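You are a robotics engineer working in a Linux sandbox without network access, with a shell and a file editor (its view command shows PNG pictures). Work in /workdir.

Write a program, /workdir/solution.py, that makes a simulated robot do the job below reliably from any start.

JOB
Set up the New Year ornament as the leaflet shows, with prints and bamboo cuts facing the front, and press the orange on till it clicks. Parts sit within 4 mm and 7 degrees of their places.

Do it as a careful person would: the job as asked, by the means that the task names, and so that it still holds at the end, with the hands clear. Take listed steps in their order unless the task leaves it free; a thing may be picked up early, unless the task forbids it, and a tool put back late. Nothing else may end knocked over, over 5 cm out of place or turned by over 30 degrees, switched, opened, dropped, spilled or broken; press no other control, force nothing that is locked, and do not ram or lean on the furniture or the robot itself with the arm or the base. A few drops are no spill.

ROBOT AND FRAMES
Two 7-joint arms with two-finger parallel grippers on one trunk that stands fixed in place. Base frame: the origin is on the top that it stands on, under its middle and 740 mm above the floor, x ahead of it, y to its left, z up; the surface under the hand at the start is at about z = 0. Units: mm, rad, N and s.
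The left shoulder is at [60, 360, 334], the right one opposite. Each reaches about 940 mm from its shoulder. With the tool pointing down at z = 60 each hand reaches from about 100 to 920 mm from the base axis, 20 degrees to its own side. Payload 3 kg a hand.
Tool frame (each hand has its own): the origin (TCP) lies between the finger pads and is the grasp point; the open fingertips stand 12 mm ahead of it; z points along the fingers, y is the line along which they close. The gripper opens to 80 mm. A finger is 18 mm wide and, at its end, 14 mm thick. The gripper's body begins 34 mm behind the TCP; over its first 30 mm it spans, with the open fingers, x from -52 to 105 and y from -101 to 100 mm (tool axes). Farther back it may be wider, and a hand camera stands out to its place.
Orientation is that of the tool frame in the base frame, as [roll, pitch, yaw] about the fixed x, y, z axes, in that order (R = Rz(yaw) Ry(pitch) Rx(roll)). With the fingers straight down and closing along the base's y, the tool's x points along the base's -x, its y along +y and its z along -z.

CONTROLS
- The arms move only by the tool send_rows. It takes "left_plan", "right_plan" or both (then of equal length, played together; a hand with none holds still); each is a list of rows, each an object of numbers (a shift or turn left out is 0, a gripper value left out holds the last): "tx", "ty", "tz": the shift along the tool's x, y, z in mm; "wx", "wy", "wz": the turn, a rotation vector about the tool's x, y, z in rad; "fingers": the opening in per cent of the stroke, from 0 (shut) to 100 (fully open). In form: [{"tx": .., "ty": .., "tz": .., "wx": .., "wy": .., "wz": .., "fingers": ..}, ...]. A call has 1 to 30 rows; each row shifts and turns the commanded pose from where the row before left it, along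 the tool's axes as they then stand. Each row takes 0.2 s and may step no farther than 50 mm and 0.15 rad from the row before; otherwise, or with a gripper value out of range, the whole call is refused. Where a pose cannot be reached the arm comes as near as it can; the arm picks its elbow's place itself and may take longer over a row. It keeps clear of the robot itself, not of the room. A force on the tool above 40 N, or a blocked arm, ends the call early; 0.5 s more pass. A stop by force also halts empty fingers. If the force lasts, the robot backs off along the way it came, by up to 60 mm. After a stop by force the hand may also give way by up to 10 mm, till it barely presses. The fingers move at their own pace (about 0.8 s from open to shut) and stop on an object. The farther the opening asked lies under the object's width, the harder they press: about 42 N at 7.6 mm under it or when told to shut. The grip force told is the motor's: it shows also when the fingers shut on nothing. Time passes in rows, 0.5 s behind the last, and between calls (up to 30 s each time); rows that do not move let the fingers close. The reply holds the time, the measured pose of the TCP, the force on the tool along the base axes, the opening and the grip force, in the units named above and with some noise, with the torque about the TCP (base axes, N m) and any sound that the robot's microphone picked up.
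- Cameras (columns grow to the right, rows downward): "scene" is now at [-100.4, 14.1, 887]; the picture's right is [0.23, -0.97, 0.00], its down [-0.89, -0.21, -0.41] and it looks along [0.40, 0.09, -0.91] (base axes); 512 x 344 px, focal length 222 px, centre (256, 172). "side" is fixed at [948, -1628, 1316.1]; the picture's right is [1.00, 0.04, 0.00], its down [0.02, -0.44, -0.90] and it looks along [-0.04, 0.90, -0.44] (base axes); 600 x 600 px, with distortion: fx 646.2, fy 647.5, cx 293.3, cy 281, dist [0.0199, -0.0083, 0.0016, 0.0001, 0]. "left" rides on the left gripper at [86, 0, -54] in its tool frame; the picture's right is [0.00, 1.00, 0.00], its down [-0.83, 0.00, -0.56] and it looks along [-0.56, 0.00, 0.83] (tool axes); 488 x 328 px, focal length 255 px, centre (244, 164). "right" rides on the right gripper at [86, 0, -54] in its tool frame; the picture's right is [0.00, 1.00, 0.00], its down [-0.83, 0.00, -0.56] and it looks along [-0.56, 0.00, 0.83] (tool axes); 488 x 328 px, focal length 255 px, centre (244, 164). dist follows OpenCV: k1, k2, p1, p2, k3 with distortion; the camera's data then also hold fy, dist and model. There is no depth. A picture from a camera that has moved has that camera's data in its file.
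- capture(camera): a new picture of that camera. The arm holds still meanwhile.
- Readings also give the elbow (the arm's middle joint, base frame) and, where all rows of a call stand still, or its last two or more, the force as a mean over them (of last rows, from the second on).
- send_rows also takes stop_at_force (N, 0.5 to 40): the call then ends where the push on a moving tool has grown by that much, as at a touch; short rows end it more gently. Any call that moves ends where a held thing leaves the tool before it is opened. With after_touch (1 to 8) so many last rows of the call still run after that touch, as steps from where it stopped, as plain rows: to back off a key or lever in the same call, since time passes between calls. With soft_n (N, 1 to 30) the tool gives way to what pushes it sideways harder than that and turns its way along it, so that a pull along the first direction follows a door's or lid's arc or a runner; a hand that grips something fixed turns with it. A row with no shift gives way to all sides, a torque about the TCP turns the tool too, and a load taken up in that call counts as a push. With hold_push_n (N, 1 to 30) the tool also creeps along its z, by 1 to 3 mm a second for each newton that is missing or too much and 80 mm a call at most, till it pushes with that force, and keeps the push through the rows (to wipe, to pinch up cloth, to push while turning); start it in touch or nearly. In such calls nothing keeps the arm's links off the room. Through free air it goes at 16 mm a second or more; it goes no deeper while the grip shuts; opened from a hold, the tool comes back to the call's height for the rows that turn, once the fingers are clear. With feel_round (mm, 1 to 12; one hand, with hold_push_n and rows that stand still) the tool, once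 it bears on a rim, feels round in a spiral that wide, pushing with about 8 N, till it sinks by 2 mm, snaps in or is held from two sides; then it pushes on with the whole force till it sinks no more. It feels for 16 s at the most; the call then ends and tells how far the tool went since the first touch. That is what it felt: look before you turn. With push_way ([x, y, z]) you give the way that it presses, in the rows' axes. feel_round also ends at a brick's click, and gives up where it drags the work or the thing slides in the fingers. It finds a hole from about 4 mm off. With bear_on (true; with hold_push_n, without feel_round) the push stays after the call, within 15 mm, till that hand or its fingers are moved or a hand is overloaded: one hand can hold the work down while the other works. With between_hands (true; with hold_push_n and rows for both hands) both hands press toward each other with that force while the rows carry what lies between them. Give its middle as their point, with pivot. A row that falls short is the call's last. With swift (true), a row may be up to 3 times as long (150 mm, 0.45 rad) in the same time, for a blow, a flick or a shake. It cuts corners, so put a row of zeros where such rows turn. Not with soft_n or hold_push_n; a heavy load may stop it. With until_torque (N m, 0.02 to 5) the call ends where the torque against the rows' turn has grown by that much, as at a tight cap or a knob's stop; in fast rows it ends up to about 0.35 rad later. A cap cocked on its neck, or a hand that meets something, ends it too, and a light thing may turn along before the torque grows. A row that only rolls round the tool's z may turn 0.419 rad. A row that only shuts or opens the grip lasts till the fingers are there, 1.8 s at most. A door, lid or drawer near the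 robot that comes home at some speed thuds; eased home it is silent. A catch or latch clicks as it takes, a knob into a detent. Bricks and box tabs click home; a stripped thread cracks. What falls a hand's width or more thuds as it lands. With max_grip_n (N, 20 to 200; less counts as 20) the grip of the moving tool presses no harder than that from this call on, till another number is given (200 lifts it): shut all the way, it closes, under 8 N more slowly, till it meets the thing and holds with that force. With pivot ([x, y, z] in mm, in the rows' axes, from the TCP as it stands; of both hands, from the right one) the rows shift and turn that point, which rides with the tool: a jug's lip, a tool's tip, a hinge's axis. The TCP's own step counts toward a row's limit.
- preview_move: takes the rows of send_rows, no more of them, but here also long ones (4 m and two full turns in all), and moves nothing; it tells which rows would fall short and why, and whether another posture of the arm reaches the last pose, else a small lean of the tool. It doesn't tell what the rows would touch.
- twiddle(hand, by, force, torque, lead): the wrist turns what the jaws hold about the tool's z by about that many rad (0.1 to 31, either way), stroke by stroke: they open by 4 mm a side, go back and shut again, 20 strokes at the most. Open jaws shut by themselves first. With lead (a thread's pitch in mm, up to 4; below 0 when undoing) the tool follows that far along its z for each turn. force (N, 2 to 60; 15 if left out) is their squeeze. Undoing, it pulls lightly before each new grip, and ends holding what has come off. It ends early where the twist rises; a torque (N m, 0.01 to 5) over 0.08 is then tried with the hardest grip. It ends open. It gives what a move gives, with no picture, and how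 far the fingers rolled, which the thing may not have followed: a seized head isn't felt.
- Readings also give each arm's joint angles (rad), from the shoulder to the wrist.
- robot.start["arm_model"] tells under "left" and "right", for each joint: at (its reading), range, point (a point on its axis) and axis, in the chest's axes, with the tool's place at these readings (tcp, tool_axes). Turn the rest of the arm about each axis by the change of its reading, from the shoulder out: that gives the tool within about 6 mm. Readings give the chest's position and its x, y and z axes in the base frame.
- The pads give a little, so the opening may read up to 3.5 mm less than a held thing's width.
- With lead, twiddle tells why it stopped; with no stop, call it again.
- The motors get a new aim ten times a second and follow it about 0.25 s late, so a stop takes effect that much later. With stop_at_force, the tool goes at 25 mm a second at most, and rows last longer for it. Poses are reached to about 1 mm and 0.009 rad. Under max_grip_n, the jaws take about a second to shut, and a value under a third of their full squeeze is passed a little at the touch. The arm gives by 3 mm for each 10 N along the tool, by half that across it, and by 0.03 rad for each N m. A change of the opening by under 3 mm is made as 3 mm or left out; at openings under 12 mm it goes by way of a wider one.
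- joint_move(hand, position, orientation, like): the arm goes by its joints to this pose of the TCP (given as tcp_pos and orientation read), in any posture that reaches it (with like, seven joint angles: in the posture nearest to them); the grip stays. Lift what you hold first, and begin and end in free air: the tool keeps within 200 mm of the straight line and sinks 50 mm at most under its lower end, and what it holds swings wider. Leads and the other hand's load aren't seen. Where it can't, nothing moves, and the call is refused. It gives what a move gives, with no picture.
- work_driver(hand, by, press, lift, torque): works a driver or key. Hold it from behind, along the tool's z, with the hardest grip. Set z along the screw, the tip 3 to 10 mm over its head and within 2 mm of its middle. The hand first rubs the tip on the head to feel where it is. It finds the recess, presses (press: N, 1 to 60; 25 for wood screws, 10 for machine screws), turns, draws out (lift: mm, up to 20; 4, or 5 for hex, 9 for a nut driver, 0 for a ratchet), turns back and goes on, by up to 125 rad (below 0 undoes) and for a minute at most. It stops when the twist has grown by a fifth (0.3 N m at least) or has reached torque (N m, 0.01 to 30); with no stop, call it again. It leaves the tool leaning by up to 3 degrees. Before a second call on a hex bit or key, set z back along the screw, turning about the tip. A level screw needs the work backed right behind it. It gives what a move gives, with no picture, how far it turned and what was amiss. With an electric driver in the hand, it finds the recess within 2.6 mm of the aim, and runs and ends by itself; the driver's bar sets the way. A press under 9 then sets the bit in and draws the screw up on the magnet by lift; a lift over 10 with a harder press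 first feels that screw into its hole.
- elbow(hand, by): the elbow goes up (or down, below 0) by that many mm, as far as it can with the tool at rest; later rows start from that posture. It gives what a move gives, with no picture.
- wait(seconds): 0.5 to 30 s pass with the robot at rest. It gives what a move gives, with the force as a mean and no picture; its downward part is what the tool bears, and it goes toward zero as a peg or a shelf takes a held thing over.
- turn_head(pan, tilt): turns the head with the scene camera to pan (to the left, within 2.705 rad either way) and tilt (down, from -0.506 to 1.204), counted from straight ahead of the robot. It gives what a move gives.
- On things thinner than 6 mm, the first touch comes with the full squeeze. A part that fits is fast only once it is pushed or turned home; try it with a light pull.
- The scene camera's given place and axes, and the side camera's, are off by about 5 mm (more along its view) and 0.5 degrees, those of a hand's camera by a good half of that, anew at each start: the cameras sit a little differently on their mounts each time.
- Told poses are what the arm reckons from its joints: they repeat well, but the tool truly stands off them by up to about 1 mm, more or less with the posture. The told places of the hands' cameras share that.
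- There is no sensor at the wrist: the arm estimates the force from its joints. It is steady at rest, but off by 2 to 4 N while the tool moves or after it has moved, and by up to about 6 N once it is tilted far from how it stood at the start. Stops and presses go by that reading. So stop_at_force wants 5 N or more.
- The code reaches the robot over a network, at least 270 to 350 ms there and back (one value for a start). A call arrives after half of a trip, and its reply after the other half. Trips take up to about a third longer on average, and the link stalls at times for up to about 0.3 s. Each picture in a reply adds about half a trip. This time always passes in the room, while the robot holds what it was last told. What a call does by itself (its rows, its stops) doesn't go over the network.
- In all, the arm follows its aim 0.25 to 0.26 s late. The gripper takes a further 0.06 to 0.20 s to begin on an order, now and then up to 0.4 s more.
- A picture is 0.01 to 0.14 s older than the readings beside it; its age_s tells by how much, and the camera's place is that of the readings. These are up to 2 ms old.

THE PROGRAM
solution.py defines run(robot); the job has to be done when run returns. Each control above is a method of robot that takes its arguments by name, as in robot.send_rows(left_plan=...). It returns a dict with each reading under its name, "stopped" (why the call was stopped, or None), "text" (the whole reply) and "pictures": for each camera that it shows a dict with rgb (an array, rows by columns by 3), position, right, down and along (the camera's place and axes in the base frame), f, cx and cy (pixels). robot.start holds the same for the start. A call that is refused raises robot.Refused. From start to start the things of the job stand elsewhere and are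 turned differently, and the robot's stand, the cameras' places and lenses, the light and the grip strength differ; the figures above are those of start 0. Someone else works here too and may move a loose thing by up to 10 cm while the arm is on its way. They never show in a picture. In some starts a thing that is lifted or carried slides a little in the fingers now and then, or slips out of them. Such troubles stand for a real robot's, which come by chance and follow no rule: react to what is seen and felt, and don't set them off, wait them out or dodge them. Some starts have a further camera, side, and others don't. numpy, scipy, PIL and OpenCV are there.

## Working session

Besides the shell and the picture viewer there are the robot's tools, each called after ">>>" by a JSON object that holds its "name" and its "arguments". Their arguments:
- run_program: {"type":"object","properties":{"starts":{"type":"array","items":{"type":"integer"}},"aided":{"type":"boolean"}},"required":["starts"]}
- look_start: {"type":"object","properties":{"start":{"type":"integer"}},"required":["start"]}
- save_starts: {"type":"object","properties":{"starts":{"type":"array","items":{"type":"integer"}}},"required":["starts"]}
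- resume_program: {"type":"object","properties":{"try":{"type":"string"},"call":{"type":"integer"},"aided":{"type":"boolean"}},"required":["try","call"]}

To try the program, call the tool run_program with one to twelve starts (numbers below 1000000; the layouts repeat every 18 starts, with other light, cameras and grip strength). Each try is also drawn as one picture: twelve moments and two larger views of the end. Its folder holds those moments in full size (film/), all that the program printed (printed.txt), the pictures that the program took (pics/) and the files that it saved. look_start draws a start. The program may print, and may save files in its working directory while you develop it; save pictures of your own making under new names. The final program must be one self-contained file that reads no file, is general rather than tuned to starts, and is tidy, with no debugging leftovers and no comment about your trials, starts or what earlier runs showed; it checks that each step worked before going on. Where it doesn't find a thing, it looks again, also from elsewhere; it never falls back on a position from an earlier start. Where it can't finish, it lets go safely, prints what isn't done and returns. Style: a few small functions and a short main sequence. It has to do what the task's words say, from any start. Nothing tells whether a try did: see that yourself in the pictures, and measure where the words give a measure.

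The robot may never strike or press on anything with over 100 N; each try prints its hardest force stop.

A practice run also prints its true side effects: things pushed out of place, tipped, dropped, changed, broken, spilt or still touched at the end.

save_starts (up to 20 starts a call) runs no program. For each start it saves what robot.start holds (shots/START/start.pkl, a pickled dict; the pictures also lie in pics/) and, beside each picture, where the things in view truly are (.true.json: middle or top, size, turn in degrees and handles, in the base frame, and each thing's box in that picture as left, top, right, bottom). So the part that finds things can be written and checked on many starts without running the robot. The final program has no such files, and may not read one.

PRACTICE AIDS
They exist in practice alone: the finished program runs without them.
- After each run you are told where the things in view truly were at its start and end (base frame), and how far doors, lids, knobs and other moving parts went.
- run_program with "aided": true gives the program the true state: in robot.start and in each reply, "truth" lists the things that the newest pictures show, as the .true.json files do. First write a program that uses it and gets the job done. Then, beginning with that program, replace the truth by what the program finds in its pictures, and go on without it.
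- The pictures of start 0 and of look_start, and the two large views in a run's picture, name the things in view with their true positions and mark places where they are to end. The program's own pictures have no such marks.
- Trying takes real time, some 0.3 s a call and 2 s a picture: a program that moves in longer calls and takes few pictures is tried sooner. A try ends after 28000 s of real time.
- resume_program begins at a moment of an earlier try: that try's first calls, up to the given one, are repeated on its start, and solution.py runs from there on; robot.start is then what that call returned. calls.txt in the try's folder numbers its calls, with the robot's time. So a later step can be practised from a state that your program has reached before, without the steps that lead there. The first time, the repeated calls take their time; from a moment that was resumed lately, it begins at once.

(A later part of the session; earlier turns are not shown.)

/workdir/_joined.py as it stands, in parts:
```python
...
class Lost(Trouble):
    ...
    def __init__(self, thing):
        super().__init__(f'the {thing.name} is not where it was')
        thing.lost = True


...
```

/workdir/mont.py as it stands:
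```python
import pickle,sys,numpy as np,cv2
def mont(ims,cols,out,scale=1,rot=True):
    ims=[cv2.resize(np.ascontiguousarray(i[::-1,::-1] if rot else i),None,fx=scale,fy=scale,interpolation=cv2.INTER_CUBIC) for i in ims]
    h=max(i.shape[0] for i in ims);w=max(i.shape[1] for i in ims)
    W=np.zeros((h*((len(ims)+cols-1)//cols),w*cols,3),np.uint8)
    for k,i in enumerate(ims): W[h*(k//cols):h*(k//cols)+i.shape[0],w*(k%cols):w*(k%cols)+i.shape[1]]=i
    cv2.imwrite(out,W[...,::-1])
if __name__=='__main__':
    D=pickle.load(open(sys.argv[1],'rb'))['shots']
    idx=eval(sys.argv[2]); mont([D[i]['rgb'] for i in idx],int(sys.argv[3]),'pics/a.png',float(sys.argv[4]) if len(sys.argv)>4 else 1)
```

>>> {"name": "run_program", "arguments": {"starts": [73,75,79,80,83,84,85,86,88,89,90,92], "aided": false}}

```text
start 73: the program ran to its end; ended at 2028 s after 1071 calls; force stops 0; side effects: none; picture: runs/026_start73/film.png
truly, at the start (base frame, mm): lacquer board middle [345.0, 164.0, 16.0], turned -99.0 degrees; offering stand foot middle [505.0, 140.0, 22.0], turned -22.0 degrees; offering tray middle [226.0, 422.0, 15.0], turned 59.0 degrees; large mochi middle [559.0, 248.0, 17.0], turned 92.0 degrees; small mochi middle [474.0, 515.0, 15.0], turned 101.0 degrees; straw tub middle [166.0, 18.0, 17.0], turned -146.0 degrees; bamboo bundle middle [294.0, -84.0, 50.0], turned -80.0 degrees; straw tub middle [187.0, -103.0, 17.0], turned -59.0 degrees; bamboo bundle middle [368.0, -160.0, 50.0], turned -124.0 degrees; sake barrel middle [251.0, -38.0, 18.0], turned 94.0 degrees; gold screen middle [559.0, -175.0, 71.0], turned -75.0 degrees; red fan middle [488.0, -142.0, 61.0], turned -75.0 degrees; greeting plaque middle [517.0, -248.0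, 41.0], turned -75.0 degrees; leaflet middle [718.0, 320.0, 133.0], turned -89.0 degrees; ornament holder middle [530.0, -182.0, 14.0], turned -75.0 degrees
truly, at the end (base frame, mm): lacquer board middle [345.0, 164.0, 16.0], turned -99.0 degrees; offering stand foot middle [345.0, 164.0, 36.0], turned -10.0 degrees; offering tray middle [346.0, 164.0, 65.0], turned -100.0 degrees; large mochi middle [341.0, 165.0, 79.0], turned 85.0 degrees; small mochi middle [342.0, 166.0, 102.0], turned -143.0 degrees; straw tub middle [379.0, 259.0, 31.0], turned -94.0 degrees; bamboo bundle middle [380.0, 259.0, 69.0], turned -100.0 degrees; straw tub middle [346.0, 62.0, 31.0], turned 81.0 degrees; bamboo bundle middle [346.0, 62.0, 69.0], turned -101.0 degrees; sake barrel middle [283.0, 93.0, 32.0], turned -101.0 degrees; gold screen middle [414.0, 153.0, 77.0], turned -100.0 degrees; red fan middle [384.0, 158.0, 115.0], turned -100.0 degrees; greeting plaque middle [307.0, 251.0, 47.0], turned -99.0 degrees; toy orange middle [342.0, 166.0, 121.0], turned -138.0 degrees

start 75: the program ran to its end; ended at 1380 s after 744 calls; force stops 0; side effects: none; picture: runs/026_start75/film.png
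truly, at the start (base frame, mm): lacquer board middle [419.0, 36.0, 16.0], turned 2.0 degrees; offering stand foot middle [341.0, 309.0, 22.0], turned 145.0 degrees; offering tray middle [328.0, 468.0, 15.0], turned -136.0 degrees; large mochi middle [307.0, 188.0, 17.0], turned 45.0 degrees; small mochi middle [110.0, 137.0, 15.0], turned 126.0 degrees; straw tub middle [237.0, -293.0, 17.0], turned 50.0 degrees; bamboo bundle middle [310.0, -105.0, 50.0], turned -63.0 degrees; straw tub middle [187.0, 113.0, 17.0], turned -147.0 degrees; bamboo bundle middle [282.0, -237.0, 50.0], turned -143.0 degrees; sake barrel middle [352.0, -226.0, 18.0], turned 109.0 degrees; gold screen middle [533.0, -197.0, 71.0], turned -73.0 degrees; red fan middle [461.0, -167.0, 61.0], turned -73.0 degrees; greeting plaque middle [493.0, -272.0, 41.0], turned -73.0 degrees; toy orange middle [438.0, 492.0, 12.0], turned -165.0 degrees; leaflet middle [701.0, 180.0, 133.0], turned -97.0 degrees; ornament holder middle [504.0, -206.0, 14.0], turned -73.0 degrees
truly, at the end (base frame, mm): lacquer board middle [397.0, 48.0, 16.0], turned 2.0 degrees; offering stand foot middle [397.0, 49.0, 36.0], turned 92.0 degrees; offering tray middle [397.0, 48.0, 65.0], turned 2.0 degrees; large mochi middle [397.0, 44.0, 79.0], turned 148.0 degrees; small mochi middle [397.0, 44.0, 102.0], turned 19.0 degrees; straw tub middle [497.0, 69.0, 31.0], turned 7.0 degrees; bamboo bundle middle [297.0, 63.0, 69.0], turned 1.0 degrees; straw tub middle [297.0, 63.0, 31.0], turned 79.0 degrees; bamboo bundle middle [498.0, 69.0, 69.0], turned 1.0 degrees; sake barrel middle [479.0, 2.0, 32.0], turned 4.0 degrees; gold screen middle [395.0, 118.0, 77.0], turned 2.0 degrees; red fan middle [396.0,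 87.0, 115.0], turned 2.0 degrees; greeting plaque middle [319.0, -6.0, 47.0], turned 2.0 degrees; toy orange middle [397.0, 44.0, 121.0], turned 108.0 degrees

start 79: the program ran to its end; ended at 1528 s after 801 calls; force stops 0; side effects: none; picture: runs/026_start79/film.png
truly, at the start (base frame, mm): lacquer board middle [166.0, 121.0, 16.0], turned -84.0 degrees; offering stand foot middle [466.0, 154.0, 22.0], turned -58.0 degrees; offering tray middle [214.0, 490.0, 15.0], turned 96.0 degrees; large mochi middle [446.0, 266.0, 17.0], turned -87.0 degrees; small mochi middle [335.0, 302.0, 15.0], turned 165.0 degrees; straw tub middle [62.0, -176.0, 17.0], turned 149.0 degrees; bamboo bundle middle [231.0, -65.0, 50.0], turned -49.0 degrees; straw tub middle [151.0, -222.0, 17.0], turned 111.0 degrees; bamboo bundle middle [251.0, -254.0, 50.0], turned -151.0 degrees; sake barrel middle [316.0, -51.0, 18.0], turned -114.0 degrees; gold screen middle [457.0, -226.0, 71.0], turned -73.0 degrees; red fan middle [384.0, -196.0, 61.0], turned -73.0 degrees; greeting plaque middle [417.0, -301.0, 41.0], turned -73.0 degrees; toy orange middle [292.0, 385.0, 12.0], turned -166.0 degrees; leaflet middle [653.0, 215.0, 133.0], turned -94.0 degrees; ornament holder middle [428.0, -235.0, 14.0], turned -73.0 degrees
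truly, at the end (base frame, mm): lacquer board middle [275.0, 122.0, 16.0], turned -84.0 degrees; offering stand foot middle [275.0, 122.0, 36.0], turned 5.0 degrees; offering tray middle [275.0, 123.0, 65.0], turned -85.0 degrees; large mochi middle [270.0, 123.0, 79.0], turned -112.0 degrees; small mochi middle [271.0, 123.0, 102.0], turned 41.0 degrees; straw tub middle [283.0, 223.0, 31.0], turned -137.0 degrees; bamboo bundle middle [303.0, 24.0, 69.0], turned -84.0 degrees; straw tub middle [303.0, 24.0, 31.0], turned -12.0 degrees; bamboo bundle middle [282.0, 223.0, 69.0], turned -86.0 degrees; sake barrel middle [233.0, 37.0, 32.0], turned -82.0 degrees; gold screen middle [344.0, 128.0, 77.0], turned -84.0 degrees; red fan middle [312.0, 126.0, 115.0], turned -85.0 degrees; greeting plaque middle [215.0, 196.0, 47.0], turned -84.0 degrees; toy orange middle [271.0, 123.0, 121.0], turned 109.0 degrees

start 80: the program ran to its end; ended at 1414 s after 756 calls; force stops 0; side effects: none; picture: runs/026_start80/film.png
truly, at the start (base frame, mm): lacquer board middle [306.0, 51.0, 16.0], turned -175.0 degrees; offering stand foot middle [247.0, 282.0, 22.0], turned -77.0 degrees; offering tray middle [233.0, 450.0, 15.0], turned 72.0 degrees; large mochi middle [419.0, 381.0, 17.0], turned -88.0 degrees; small mochi middle [406.0, 240.0, 15.0], turned 172.0 degrees; straw tub middle [322.0, 195.0, 17.0], turned -66.0 degrees; bamboo bundle middle [286.0, -131.0, 50.0], turned -37.0 degrees; straw tub middle [192.0, -111.0, 17.0], turned -106.0 degrees; bamboo bundle middle [337.0, -188.0, 50.0], turned -141.0 degrees; sake barrel middle [323.0, -356.0, 18.0], turned 28.0 degrees; gold screen middle [545.0, -225.0, 71.0], turned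 -113.0 degrees; red fan middle [510.0, -155.0, 61.0], turned -113.0 degrees; greeting plaque middle [467.0, -257.0, 41.0], turned -113.0 degrees; toy orange middle [445.0, 482.0, 12.0], turned -157.0 degrees; leaflet middle [687.0, 192.0, 133.0], turned -96.0 degrees; ornament holder middle [518.0, -213.0, 14.0], turned -113.0 degrees
truly, at the end (base frame, mm): lacquer board middle [306.0, 51.0, 16.0], turned -175.0 degrees; offering stand foot middle [306.0, 51.0, 36.0], turned 5.0 degrees; offering tray middle [306.0, 51.0, 65.0], turned -175.0 degrees; large mochi middle [305.0, 55.0, 79.0], turned 105.0 degrees; small mochi middle [305.0, 54.0, 102.0], turned -174.0 degrees; straw tub middle [407.0, 42.0, 31.0], turned -59.0 degrees; bamboo bundle middle [207.0, 25.0, 69.0], turned -174.0 degrees; straw tub middle [208.0, 24.0, 31.0], turned 175.0 degrees; bamboo bundle middle [407.0, 42.0, 69.0], turned -176.0 degrees; sake barrel middle [222.0, 94.0, 32.0], turned -174.0 degrees; gold screen middle [312.0, -19.0, 77.0], turned -175.0 degrees; red fan middle [308.0, 13.0, 115.0], turned -175.0 degrees; greeting plaque middle [381.0, 109.0, 47.0], turned -175.0 degrees; toy orange middle [305.0, 54.0, 121.0], turned -113.0 degrees

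start 83: the program ran to its end; ended at 1516 s after 803 calls; force stops 0; side effects: none; picture: runs/026_start83/film.png
truly, at the start (base frame, mm): lacquer board middle [240.0, 138.0, 16.0], turned -171.0 degrees; offering stand foot middle [291.0, 340.0, 22.0], turned -172.0 degrees; offering tray middle [187.0, 552.0, 15.0], turned 25.0 degrees; large mochi middle [497.0, 379.0, 17.0], turned -125.0 degrees; small mochi middle [433.0, 203.0, 15.0], turned -1.0 degrees; straw tub middle [550.0, 90.0, 17.0], turned 2.0 degrees; bamboo bundle middle [286.0, -45.0, 50.0], turned -66.0 degrees; straw tub middle [133.0, -99.0, 17.0], turned 148.0 degrees; bamboo bundle middle [296.0, -136.0, 50.0], turned -94.0 degrees; sake barrel middle [194.0, -217.0, 18.0], turned -161.0 degrees; gold screen middle [467.0, -165.0, 71.0], turned -90.0 degrees; red fan middle [407.0, -115.0, 61.0], turned -90.0 degrees; greeting plaque middle [408.0, -225.0, 41.0], turned -90.0 degrees; toy orange middle [411.0, 439.0, 12.0], turned -159.0 degrees; leaflet middle [683.0, 274.0, 133.0], turned -91.0 degrees; ornament holder middle [437.0, -165.0, 14.0], turned -90.0 degrees
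truly, at the end (base frame, mm): lacquer board middle [265.0, 138.0, 16.0], turned -146.0 degrees; offering stand foot middle [265.0, 138.0, 36.0], turned -56.0 degrees; offering tray middle [265.0, 138.0, 65.0], turned -146.0 degrees; large mochi middle [263.0, 142.0, 79.0], turned 97.0 degrees; small mochi middle [263.0, 143.0, 102.0], turned 77.0 degrees; straw tub middle [358.0, 180.0, 31.0], turned -133.0 degrees; bamboo bundle middle [193.0, 66.0, 69.0], turned -145.0 degrees; straw tub middle [193.0, 67.0, 31.0], turned -38.0 degrees; bamboo bundle middle [358.0, 180.0, 69.0], turned -146.0 degrees; sake barrel middle [170.0, 135.0, 32.0], turned -144.0 degrees; gold screen middle [305.0, 81.0, 77.0], turned -146.0 degrees; red fan middle [286.0, 107.0, 115.0], turned -146.0 degrees; greeting plaque middle [302.0, 226.0, 47.0], turned -146.0 degrees; toy orange middle [263.0, 143.0, 121.0], turned 49.0 degrees

start 84: the program ran to its end; ended at 1730 s after 891 calls; force stops 0; side effects: none; picture: runs/026_start84/film.png
truly, at the start (base frame, mm): lacquer board middle [255.0, -71.0, 16.0], turned -6.0 degrees; offering stand foot middle [312.0, 96.0, 22.0], turned -29.0 degrees; offering tray middle [471.0, 392.0, 15.0], turned -35.0 degrees; large mochi middle [219.0, 293.0, 17.0], turned -119.0 degrees; small mochi middle [214.0, 101.0, 15.0], turned -134.0 degrees; straw tub middle [548.0, -237.0, 17.0], turned 55.0 degrees; bamboo bundle middle [379.0, -247.0, 50.0], turned -99.0 degrees; straw tub middle [159.0, -235.0, 17.0], turned -160.0 degrees; bamboo bundle middle [311.0, -265.0, 50.0], turned -137.0 degrees; sake barrel middle [562.0, -299.0, 18.0], turned -38.0 degrees; gold screen middle [490.0, -320.0, 71.0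], turned -90.0 degrees; red fan middle [430.0, -270.0, 61.0], turned -90.0 degrees; greeting plaque middle [430.0, -380.0, 41.0], turned -90.0 degrees; toy orange middle [399.0, 228.0, 12.0], turned 144.0 degrees; leaflet middle [586.0, 79.0, 133.0], turned -102.0 degrees; ornament holder middle [460.0, -320.0, 14.0], turned -90.0 degrees
truly, at the end (base frame, mm): lacquer board middle [273.0, -119.0, 16.0], turned -18.0 degrees; offering stand foot middle [274.0, -118.0, 36.0], turned -17.0 degrees; offering tray middle [274.0, -118.0, 65.0], turned -17.0 degrees; large mochi middle [273.0, -123.0, 79.0], turned 134.0 degrees; small mochi middle [274.0, -123.0, 102.0], turned -149.0 degrees; straw tub middle [184.0, -72.0, 31.0], turned -59.0 degrees; bamboo bundle middle [184.0, -72.0, 69.0], turned -18.0 degrees; straw tub middle [374.0, -132.0, 31.0], turned 131.0 degrees; bamboo bundle middle [374.0, -132.0, 69.0], turned -18.0 degrees; sake barrel middle [334.0, -191.0, 32.0], turned -16.0 degrees; gold screen middle [296.0, -52.0, 77.0], turned -18.0 degrees; red fan middle [285.0, -82.0, 115.0], turned -17.0 degrees; greeting plaque middle [182.0, -144.0, 47.0], turned -18.0 degrees; toy orange middle [274.0, -123.0, 121.0], turned 43.0 degrees

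start 85: the program ran to its end; ended at 1634 s after 831 calls; force stops 0; side effects: none; picture: runs/026_start85/film.png
truly, at the start (base frame, mm): lacquer board middle [349.0, 154.0, 16.0], turned -88.0 degrees; offering stand foot middle [480.0, 382.0, 22.0], turned -123.0 degrees; offering tray middle [346.0, 543.0, 15.0], turned -61.0 degrees; large mochi middle [528.0, 262.0, 17.0], turned -5.0 degrees; small mochi middle [486.0, 90.0, 15.0], turned -59.0 degrees; straw tub middle [182.0, 177.0, 17.0], turned -46.0 degrees; bamboo bundle middle [254.0, -123.0, 50.0], turned -95.0 degrees; straw tub middle [198.0, 88.0, 17.0], turned -59.0 degrees; bamboo bundle middle [300.0, -118.0, 50.0], turned -160.0 degrees; sake barrel middle [599.0, -148.0, 18.0], turned 61.0 degrees; gold screen middle [472.0, -177.0, 71.0], turned -92.0 degrees; red fan middle [415.0, -124.0, 61.0], turned -92.0 degrees; greeting plaque middle [410.0, -234.0, 41.0], turned -92.0 degrees; leaflet middle [697.0, 305.0, 133.0], turned -92.0 degrees; ornament holder middle [442.0, -175.0, 14.0], turned -92.0 degrees
truly, at the end (base frame, mm): lacquer board middle [349.0, 154.0, 16.0], turned -88.0 degrees; offering stand foot middle [349.0, 155.0, 36.0], turned -88.0 degrees; offering tray middle [349.0, 155.0, 65.0], turned -89.0 degrees; large mochi middle [344.0, 156.0, 79.0], turned 42.0 degrees; small mochi middle [344.0, 156.0, 102.0], turned -170.0 degrees; straw tub middle [370.0, 54.0, 31.0], turned -125.0 degrees; bamboo bundle middle [370.0, 54.0, 69.0], turned -89.0 degrees; straw tub middle [363.0, 255.0, 31.0], turned -14.0 degrees; bamboo bundle middle [364.0, 255.0, 69.0], turned -89.0 degrees; sake barrel middle [301.0, 74.0, 32.0], turned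 -86.0 degrees; gold screen middle [418.0, 156.0, 77.0], turned -88.0 degrees; red fan middle [387.0, 156.0, 115.0], turned -89.0 degrees; greeting plaque middle [295.0, 233.0, 47.0], turned -88.0 degrees; toy orange middle [344.0, 156.0, 121.0], turned 65.0 degrees

start 86: the program ran to its end; ended at 1676 s after 929 calls; force stops 0; side effects: none; picture: runs/026_start86/film.png
truly, at the start (base frame, mm): lacquer board middle [357.0, -121.0, 16.0], turned 8.0 degrees; offering stand foot middle [200.0, 58.0, 22.0], turned 104.0 degrees; offering tray middle [418.0, 266.0, 15.0], turned -113.0 degrees; large mochi middle [511.0, 97.0, 17.0], turned -157.0 degrees; small mochi middle [249.0, 212.0, 15.0], turned 32.0 degrees; straw tub middle [203.0, -354.0, 17.0], turned 108.0 degrees; bamboo bundle middle [300.0, -344.0, 50.0], turned -29.0 degrees; straw tub middle [260.0, -544.0, 17.0], turned -3.0 degrees; bamboo bundle middle [275.0, -409.0, 50.0], turned -140.0 degrees; sake barrel middle [182.0, -544.0, 18.0], turned 143.0 degrees; gold screen middle [488.0, -381.0, 71.0], turned -98.0 degrees; red fan middle [436.0, -323.0, 61.0], turned -98.0 degrees; greeting plaque middle [420.0, -432.0, 41.0], turned -98.0 degrees; leaflet middle [702.0, 88.0, 133.0], turned -89.0 degrees; ornament holder middle [458.0, -377.0, 14.0], turned -98.0 degrees
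truly, at the end (base frame, mm): lacquer board middle [357.0, -121.0, 16.0], turned 8.0 degrees; offering stand foot middle [357.0, -122.0, 36.0], turned 8.0 degrees; offering tray middle [358.0, -122.0, 65.0], turned 8.0 degrees; large mochi middle [359.0, -126.0, 79.0], turned 152.0 degrees; small mochi middle [359.0, -125.0, 102.0], turned 115.0 degrees; straw tub middle [454.0, -90.0, 31.0], turned 85.0 degrees; bamboo bundle middle [455.0, -90.0, 69.0], turned 7.0 degrees; straw tub middle [257.0, -116.0, 31.0], turned -117.0 degrees; bamboo bundle middle [257.0, -116.0, 69.0], turned 8.0 degrees; sake barrel middle [182.0, -544.0, 18.0], turned 143.0 degrees; gold screen middle [348.0, -50.0, 77.0], turned 8.0 degrees; red fan middle [353.0, -84.0, 115.0], turned 8.0 degrees; greeting plaque middle [421.0, -432.0, 41.0], turned -99.0 degrees
Not done, as the right hand fell short: barrel, plaque

start 88: the program ran to its end; ended at 1309 s after 708 calls; force stops 0; side effects: none; picture: runs/026_start88/film.png
truly, at the start (base frame, mm): lacquer board middle [414.0, 126.0, 16.0], turned 173.0 degrees; offering stand foot middle [282.0, 330.0, 22.0], turned -95.0 degrees; offering tray middle [206.0, 505.0, 15.0], turned 9.0 degrees; large mochi middle [390.0, 475.0, 17.0], turned -127.0 degrees; small mochi middle [155.0, 203.0, 15.0], turned 17.0 degrees; straw tub middle [261.0, -156.0, 17.0], turned 159.0 degrees; bamboo bundle middle [278.0, -7.0, 50.0], turned -66.0 degrees; straw tub middle [228.0, 186.0, 17.0], turned -143.0 degrees; bamboo bundle middle [300.0, -64.0, 50.0], turned -138.0 degrees; sake barrel middle [196.0, -37.0, 18.0], turned -100.0 degrees; gold screen middle [494.0, -176.0, 71.0], turned -102.0 degrees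; red fan middle [445.0, -114.0, 61.0], turned -102.0 degrees; greeting plaque middle [422.0, -222.0, 41.0], turned -102.0 degrees; toy orange middle [304.0, 527.0, 12.0], turned -9.0 degrees; leaflet middle [695.0, 370.0, 133.0], turned -83.0 degrees; ornament holder middle [464.0, -169.0, 14.0], turned -102.0 degrees
truly, at the end (base frame, mm): lacquer board middle [414.0, 126.0, 16.0], turned 173.0 degrees; offering stand foot middle [415.0, 126.0, 36.0], turned -7.0 degrees; offering tray middle [415.0, 126.0, 65.0], turned 173.0 degrees; large mochi middle [417.0, 132.0, 79.0], turned -115.0 degrees; small mochi middle [417.0, 132.0, 102.0], turned 115.0 degrees; straw tub middle [313.0, 120.0, 31.0], turned -106.0 degrees; bamboo bundle middle [511.0, 96.0, 69.0], turned 172.0 degrees; straw tub middle [511.0, 96.0, 31.0], turned -49.0 degrees; bamboo bundle middle [313.0, 120.0, 69.0], turned 172.0 degrees; sake barrel middle [340.0, 185.0, 32.0], turned 175.0 degrees; gold screen middle [407.0, 56.0, 77.0], turned 173.0 degrees; red fan middle [411.0, 89.0, 115.0], turned 173.0 degrees; greeting plaque middle [499.0, 168.0, 47.0], turned 173.0 degrees; toy orange middle [417.0, 132.0, 121.0], turned -29.0 degrees

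start 89: the program ran to its end; ended at 1449 s after 779 calls; force stops 0; side effects: none; picture: runs/026_start89/film.png
truly, at the start (base frame, mm): lacquer board middle [353.0, 12.0, 16.0], turned -94.0 degrees; offering stand foot middle [540.0, -51.0, 22.0], turned -125.0 degrees; offering tray middle [501.0, 324.0, 15.0], turned 105.0 degrees; large mochi middle [139.0, 168.0, 17.0], turned -64.0 degrees; small mochi middle [521.0, 53.0, 15.0], turned -51.0 degrees; straw tub middle [273.0, -323.0, 17.0], turned -2.0 degrees; bamboo bundle middle [244.0, -257.0, 50.0], turned -41.0 degrees; straw tub middle [231.0, -416.0, 17.0], turned 146.0 degrees; bamboo bundle middle [414.0, -345.0, 50.0], turned -103.0 degrees; sake barrel middle [151.0, 24.0, 18.0], turned 114.0 degrees; gold screen middle [565.0, -241.0, 71.0], turned -80.0 degrees; red fan middle [497.0, -202.0, 61.0], turned -80.0 degrees; greeting plaque middle [516.0, -310.0, 41.0], turned -80.0 degrees; toy orange middle [371.0, 318.0, 12.0], turned -45.0 degrees; ornament holder middle [535.0, -246.0, 14.0], turned -80.0 degrees; leaflet middle [710.0, 145.0, 133.0], turned -93.0 degrees
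truly, at the end (base frame, mm): lacquer board middle [353.0, 12.0, 16.0], turned -94.0 degrees; offering stand foot middle [353.0, 13.0, 36.0], turned 176.0 degrees; offering tray middle [353.0, 13.0, 65.0], turned -94.0 degrees; large mochi middle [348.0, 14.0, 79.0], turned -157.0 degrees; small mochi middle [347.0, 15.0, 102.0], turned 125.0 degrees; straw tub middle [363.0, -89.0, 31.0], turned -99.0 degrees; bamboo bundle middle [364.0, -90.0, 69.0], turned -94.0 degrees; straw tub middle [378.0, 110.0, 31.0], turned -91.0 degrees; bamboo bundle middle [378.0, 110.0, 69.0], turned -95.0 degrees; sake barrel middle [297.0, -64.0, 32.0], turned -92.0 degrees; gold screen middle [423.0, 7.0, 77.0], turned -94.0 degrees; red fan middle [391.0, 10.0, 115.0], turned -94.0 degrees; greeting plaque middle [307.0, 95.0, 47.0], turned -94.0 degrees; toy orange middle [347.0, 15.0, 121.0], turned -158.0 degrees

start 90: the program ran to its end; ended at 1436 s after 803 calls; force stops 0; side effects: none; picture: runs/026_start90/film.png
truly, at the start (base frame, mm): lacquer board middle [237.0, 103.0, 16.0], turned 134.0 degrees; offering stand foot middle [373.0, 465.0, 22.0], turned -117.0 degrees; offering tray middle [219.0, 346.0, 15.0], turned 119.0 degrees; large mochi middle [464.0, 295.0, 17.0], turned -24.0 degrees; small mochi middle [248.0, 544.0, 15.0], turned -31.0 degrees; straw tub middle [586.0, -82.0, 17.0], turned -31.0 degrees; bamboo bundle middle [274.0, -147.0, 50.0], turned -79.0 degrees; straw tub middle [298.0, -339.0, 17.0], turned -119.0 degrees; bamboo bundle middle [233.0, -220.0, 50.0], turned -162.0 degrees; sake barrel middle [577.0, -203.0, 18.0], turned 145.0 degrees; gold screen middle [486.0, -228.0, 71.0], turned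 -87.0 degrees; red fan middle [423.0, -181.0, 61.0], turned -87.0 degrees; greeting plaque middle [429.0, -291.0, 41.0], turned -87.0 degrees; toy orange middle [440.0, 376.0, 12.0], turned -154.0 degrees; leaflet middle [677.0, 205.0, 133.0], turned -102.0 degrees; ornament holder middle [456.0, -230.0, 14.0], turned -87.0 degrees
truly, at the end (base frame, mm): lacquer board middle [249.0, 82.0, 16.0], turned 111.0 degrees; offering stand foot middle [249.0, 82.0, 36.0], turned 21.0 degrees; offering tray middle [249.0, 82.0, 65.0], turned 111.0 degrees; large mochi middle [255.0, 85.0, 79.0], turned -166.0 degrees; small mochi middle [255.0, 85.0, 102.0], turned -95.0 degrees; straw tub middle [269.0, -18.0, 31.0], turned -6.0 degrees; bamboo bundle middle [270.0, -18.0, 69.0], turned 111.0 degrees; straw tub middle [198.0, 168.0, 31.0], turned -32.0 degrees; bamboo bundle middle [198.0, 168.0, 69.0], turned 109.0 degrees; sake barrel middle [268.0, 175.0, 32.0], turned 121.0 degrees; gold screen middle [182.0, 56.0, 77.0], turned 111.0 degrees; red fan middle [214.0, 69.0, 115.0], turned 111.0 degrees; greeting plaque middle [326.0, 26.0, 47.0], turned 111.0 degrees; toy orange middle [255.0, 85.0, 121.0], turned -16.0 degrees

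start 92: the program ran to its end; ended at 1391 s after 744 calls; force stops 0; side effects: none; picture: runs/026_start92/film.png
truly, at the start (base frame, mm): lacquer board middle [421.0, -51.0, 16.0], turned -84.0 degrees; offering stand foot middle [236.0, -64.0, 22.0], turned -5.0 degrees; offering tray middle [116.0, 150.0, 15.0], turned -7.0 degrees; large mochi middle [452.0, 185.0, 17.0], turned -74.0 degrees; small mochi middle [381.0, 338.0, 15.0], turned -171.0 degrees; straw tub middle [136.0, -43.0, 17.0], turned -42.0 degrees; bamboo bundle middle [252.0, -367.0, 50.0], turned -58.0 degrees; straw tub middle [346.0, -317.0, 17.0], turned -119.0 degrees; bamboo bundle middle [350.0, -401.0, 50.0], turned -155.0 degrees; sake barrel middle [215.0, -213.0, 18.0], turned 167.0 degrees; gold screen middle [506.0, -455.0, 71.0], turned -76.0 degrees; red fan middle [436.0, -421.0, 61.0], turned -76.0 degrees; greeting plaque middle [462.0, -528.0, 41.0], turned -76.0 degrees; toy orange middle [297.0, 148.0, 12.0], turned 141.0 degrees; leaflet middle [675.0, -51.0, 133.0], turned -103.0 degrees; ornament holder middle [477.0, -462.0, 14.0], turned -76.0 degrees
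truly, at the end (base frame, mm): lacquer board middle [421.0, -51.0, 16.0], turned -84.0 degrees; offering stand foot middle [421.0, -51.0, 36.0], turned 6.0 degrees; offering tray middle [422.0, -51.0, 65.0], turned -84.0 degrees; large mochi middle [416.0, -51.0, 79.0], turned -137.0 degrees; small mochi middle [416.0, -51.0, 102.0], turned 65.0 degrees; straw tub middle [429.0, 50.0, 31.0], turned 112.0 degrees; bamboo bundle middle [447.0, -149.0, 69.0], turned -84.0 degrees; straw tub middle [448.0, -149.0, 31.0], turned 87.0 degrees; bamboo bundle middle [429.0, 49.0, 69.0], turned -85.0 degrees; sake barrel middle [379.0, -136.0, 32.0], turned -83.0 degrees; gold screen middle [490.0, -45.0, 77.0], turned -84.0 degrees; red fan middle [460.0, -47.0, 115.0], turned -84.0 degrees; greeting plaque middle [362.0, 23.0, 47.0], turned -84.0 degrees; toy orange middle [416.0, -51.0, 121.0], turned 78.0 degrees
```

```bash
cd /workdir; for n in 73 75 79 80 83 84 85 86 88 89 90 92; do echo "== $n: $(grep -E "TROUBLE" runs/026_start$n/log.txt | sed 's/ *TROUBLE //; s/is not where it was/lost/' | cut -c1-48 | tr '\n' ';')"; done; grep -v -E "^Trying|REFUSED" runs/026_start90/log.txt | grep -B1 " barrel " | grep -v -E "^--|survey" | cut -c1-150
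```

```text
== 73: the orange lost c405;the tub lost c529;joint_move was refused: it found no way there; n;the tub lost c617;the tub does not go into its place c797;
== 75: 
== 79: the small mochi lost c364;
== 80: the small mochi lost c327;
== 83: 
== 84: joint_move was refused: it found no way there; n;the tub lost c504;
== 85: the foot lost c98;the tray lost c225;joint_move was refused: it found no way there; n;joint_move was refused: it found no way there; n;the tub lost c512;
== 86: the right hand fell short c730;the right hand fell short c745;the right hand fell short c764;the right hand fell short c791;the right hand fell short c810;the right hand fell short c835;the right hand fell short c851;the right hand fell short c869;the right hand fell short c892;the right hand fell short c924;
== 88: 
== 89: joint_move was refused: it found no way there; n;
== 90: joint_move was refused: it found no way there; n;
== 92: 
120 c687 t1789 bamboo verify merit 1.15 l0.83/427 r0.80/35 miss [1.2 0.3 0.3 1.3]  
121 c697 t1805 barrel study merit 1.25 r0.83/206 miss   
122 c705 t1820 barrel take merit 1.24 r0.84/116 miss   
123 c708 t1824 barrel take merit 1.11 r0.64/260 miss   
124 c711 t1827 barrel take merit 0.71 r0.68/354 miss   
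125 c712 t1829 barrel gripped right 31.0 of 32.0 pitch 20 cost 5  miss   
        guesses [67. 71. 70. 70. 68.] 
126 c717 t1839 barrel watch merit 0.68 r0.76/308 miss [  0.1 106.3   0.2   0.1]  slip [-0. -0.  0.  0.  0.  0.]
        guesses [57. 56. 56. 55. 52.] 
127 c724 t1856 barrel watch merit 0.58 r0.64/309 l0.70/106 miss [ 0.5 27.8  0.2  0.1]  slip [-0. -0. -0. -0.  0.  0.]
        guesses [61. 58. 58. 59. 58.] 
128 c728 t1863 barrel watch merit 0.61 r0.68/318 l0.73/94 miss [ 0.2 12.   0.4  0. ]  slip [ 0.1 -0.  -0.  -0.   0.1  0. ]
129 c730 t1868 barrel inserted False [-1.2 -0.9 -0.7]  miss   
        guesses [30. 29. 38. 29. 41.] 
130 c733 t1872 barrel watch merit 0.41 r0.56/320 l0.32/76 miss [ 1.3 -0.3  0.7  9.8]  slip [-1.3  0.1  0.7 -3.4 -0.5  9.2]
        guesses [43. 55. 54. 28. 54.] 
131 c738 t1880 barrel watch merit 0.55 r0.68/329 l0.43/60 miss [ 2.1 13.2  1.   1.6]  slip [ 0.9  0.1 -0.4 -3.8  0.5 10.5]
        guesses [55. 54. 54. 54. 51.] 
132 c742 t1887 barrel watch merit 0.55 r0.67/329 l0.55/56 miss [ 0.2 12.1  0.1  0.2]  slip [ 0.9  0.1 -0.4 -3.8  0.5 10.5]
    stopped: send_rows stopped in row 9 (ri nd): the on the tool changed by as much as was asked; the 
133 c744 t1894 barrel inserted True [-0.6 -0.2  0.7]  miss   
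        guesses [30. 29. 31. 39. 45.] 
134 c747 t1901 barrel watch merit 0.45 r0.55/322 l0.49/45 miss [ 1.6 -0.6  0.8  0.7]  slip [-0.6  0.1  0.3 -3.6 -0.3  9.8]
        guesses [122.] 
135 c753 t1911 barrel verify merit 1.22 r0.87/218 l0.60/163 miss [1.1 0.3 0.5 0.8]  
```

```bash
cd /workdir && export OMP_NUM_THREADS=1 OPENBLAS_NUM_THREADS=1 && sed -n '30,80p' lib.py | cut -c1-240
```

```text
SURVEYS=sorted(glob.glob('/workdir/runs/*/survey.pkl'))
def posed(path):
    """a survey with mounts and things fitted from the truth"""
    cell,shots,D=load(path); things=true_things(D['truth']); board=[t for t in things if t.kind is BOARD][0]; n=D['n']
    loose={board:leeway(3,2,.1,.01),**{a.mount:leeway(4,.6) for a in cell.arms}}
    fit(shots[n:],[board],things,loose,(8,6,4,3,2,1.5))
    loose.update({s.stance:leeway(.3,.05) for s in shots}); loose.update({t:leeway(.4,.4,.01,.01) for t in things if t is not board})
    fit(shots,things,things,loose,(4,2,1.5))
    return cell,shots,D,things
BYNAME={k.name:k for k in (BOARD,HOLDER,LEAFLET,FOOT,SCREEN,TRAY,LARGE,FAN,SMALL,FRUIT,TUB,BAMBOO,BARREL,PLAQUE)}
class FakeArm: pass
def snap(run,n):
    """a logged moment: shots, things, the subject, the record"""
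    D=pickle.load(open(glob.glob(f'/workdir/runs/{run}')[0]+'/s%03d.pkl'%n,'rb')); shots=[]
    for r in D['shots']:
        a=FakeArm(); a.side=r['side']; a.stance=Node(r['stance']); a.mount=Node(r['mount']); a.gain=r['gain']
        rgb=cv2.imdecode(r['jpg'],1)
        s=Shot(a,dict(rgb=rgb,f=r['f'],cx=r['centre'][0]+.5,cy=r['centre'][1]+.5),r['balls'],r['table']); s.balance(); s.raw=rgb; s.rec=r; shots.append(s)
    things=[Thing(BYNAME[name],T) for name,T in D['things']]
    return shots,things,things[D['thing']],D
def zoom(shot,thing,things,size=480,subjects=None,plain=False,pad=1.25):
    c=apply(shot.view(thing),thing.shape.middle); u=shot.pixels(c); r=max(min(thing.shape.radius*pad/max(c[2],50)*shot.f,200),20); k=size/2/r
    M=np.array([[k,0,size/2-k*u[0]],[0,k,size/2-k*u[1]]]); im=cv2.warpAffine(np.clip(shot.image,0,255).astype(np.uint8),M,(size,size),flags=cv2.INTER_CUBIC)
    if not plain:
        for t in subjects or [thing]:
            p,w,st=shot.outline(t,things)
            if len(p):
                for v,s in zip(shot.project(t,p,w)[1]*k+M[:,2],st): cv2.circle(im,(int(v[0]),int(v[1])),1,(0,255,255) if norm(s)>45 else (255,0,255),-1)
    return im
def sheet(ims,name,cols=4):
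    ims=list(ims)
    while len(ims)%cols: ims.append(ims[0]*0)
    cv2.imwrite('/workdir/pics/'+name,np.vstack([np.hstack(ims[i:i+cols]) for i in range(0,len(ims),cols)])[...,::-1])
import json
LAY=pickle.load(open('/workdir/layouts.pkl','rb'))
def load_pics(run,count=10):
    """the first pictures of a run as shots"""
    n=int(run.split('start')[1].split('_')[0]); cell=Cell(Fake(pickle.load(open(f'/workdir/shots/{n if n<57 else n%18}/start.pkl','rb')))); shots=[]
    for f in [f for f in sorted(glob.glob(run+'/pics/*.json')) if ('left' in f or 'right' in f) and '/000_' not in f and 'true' not in f][:count]:
        c=json.load(open(f)); arm=cell.arms['right' in f]; C=frame(Rotation.from_matrix(np.transpose([c[k] for k in('right','down','along')])).as_matrix(),c['position'])
        tool=C@inv(arm.mount.T); arm.stance=Node(tool); o=cell.other(arm)
        sp=np.vstack([carried(tool,HAND_BODY),finger_balls(tool,80.),o.rough_balls(PARKED),balls(60,[[0,0,20],[0,0,90]])]+[balls(80,np.linspace(a.points[0]*[1,1,0],a.points[0],5)) for a in cell.arms])
        c['rgb']=cv2.imread(f[:-4]+'png')[...,::-1].copy(); shots.append(Shot(arm,c,sp,cell.table))
    learn_table(cell,shots[:10])
    for s in shots[10:]: s.balance(); s.table=cell.table
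    return cell,shots,LAY[n%18]
def kind_named(name): return BYNAME[name]
```

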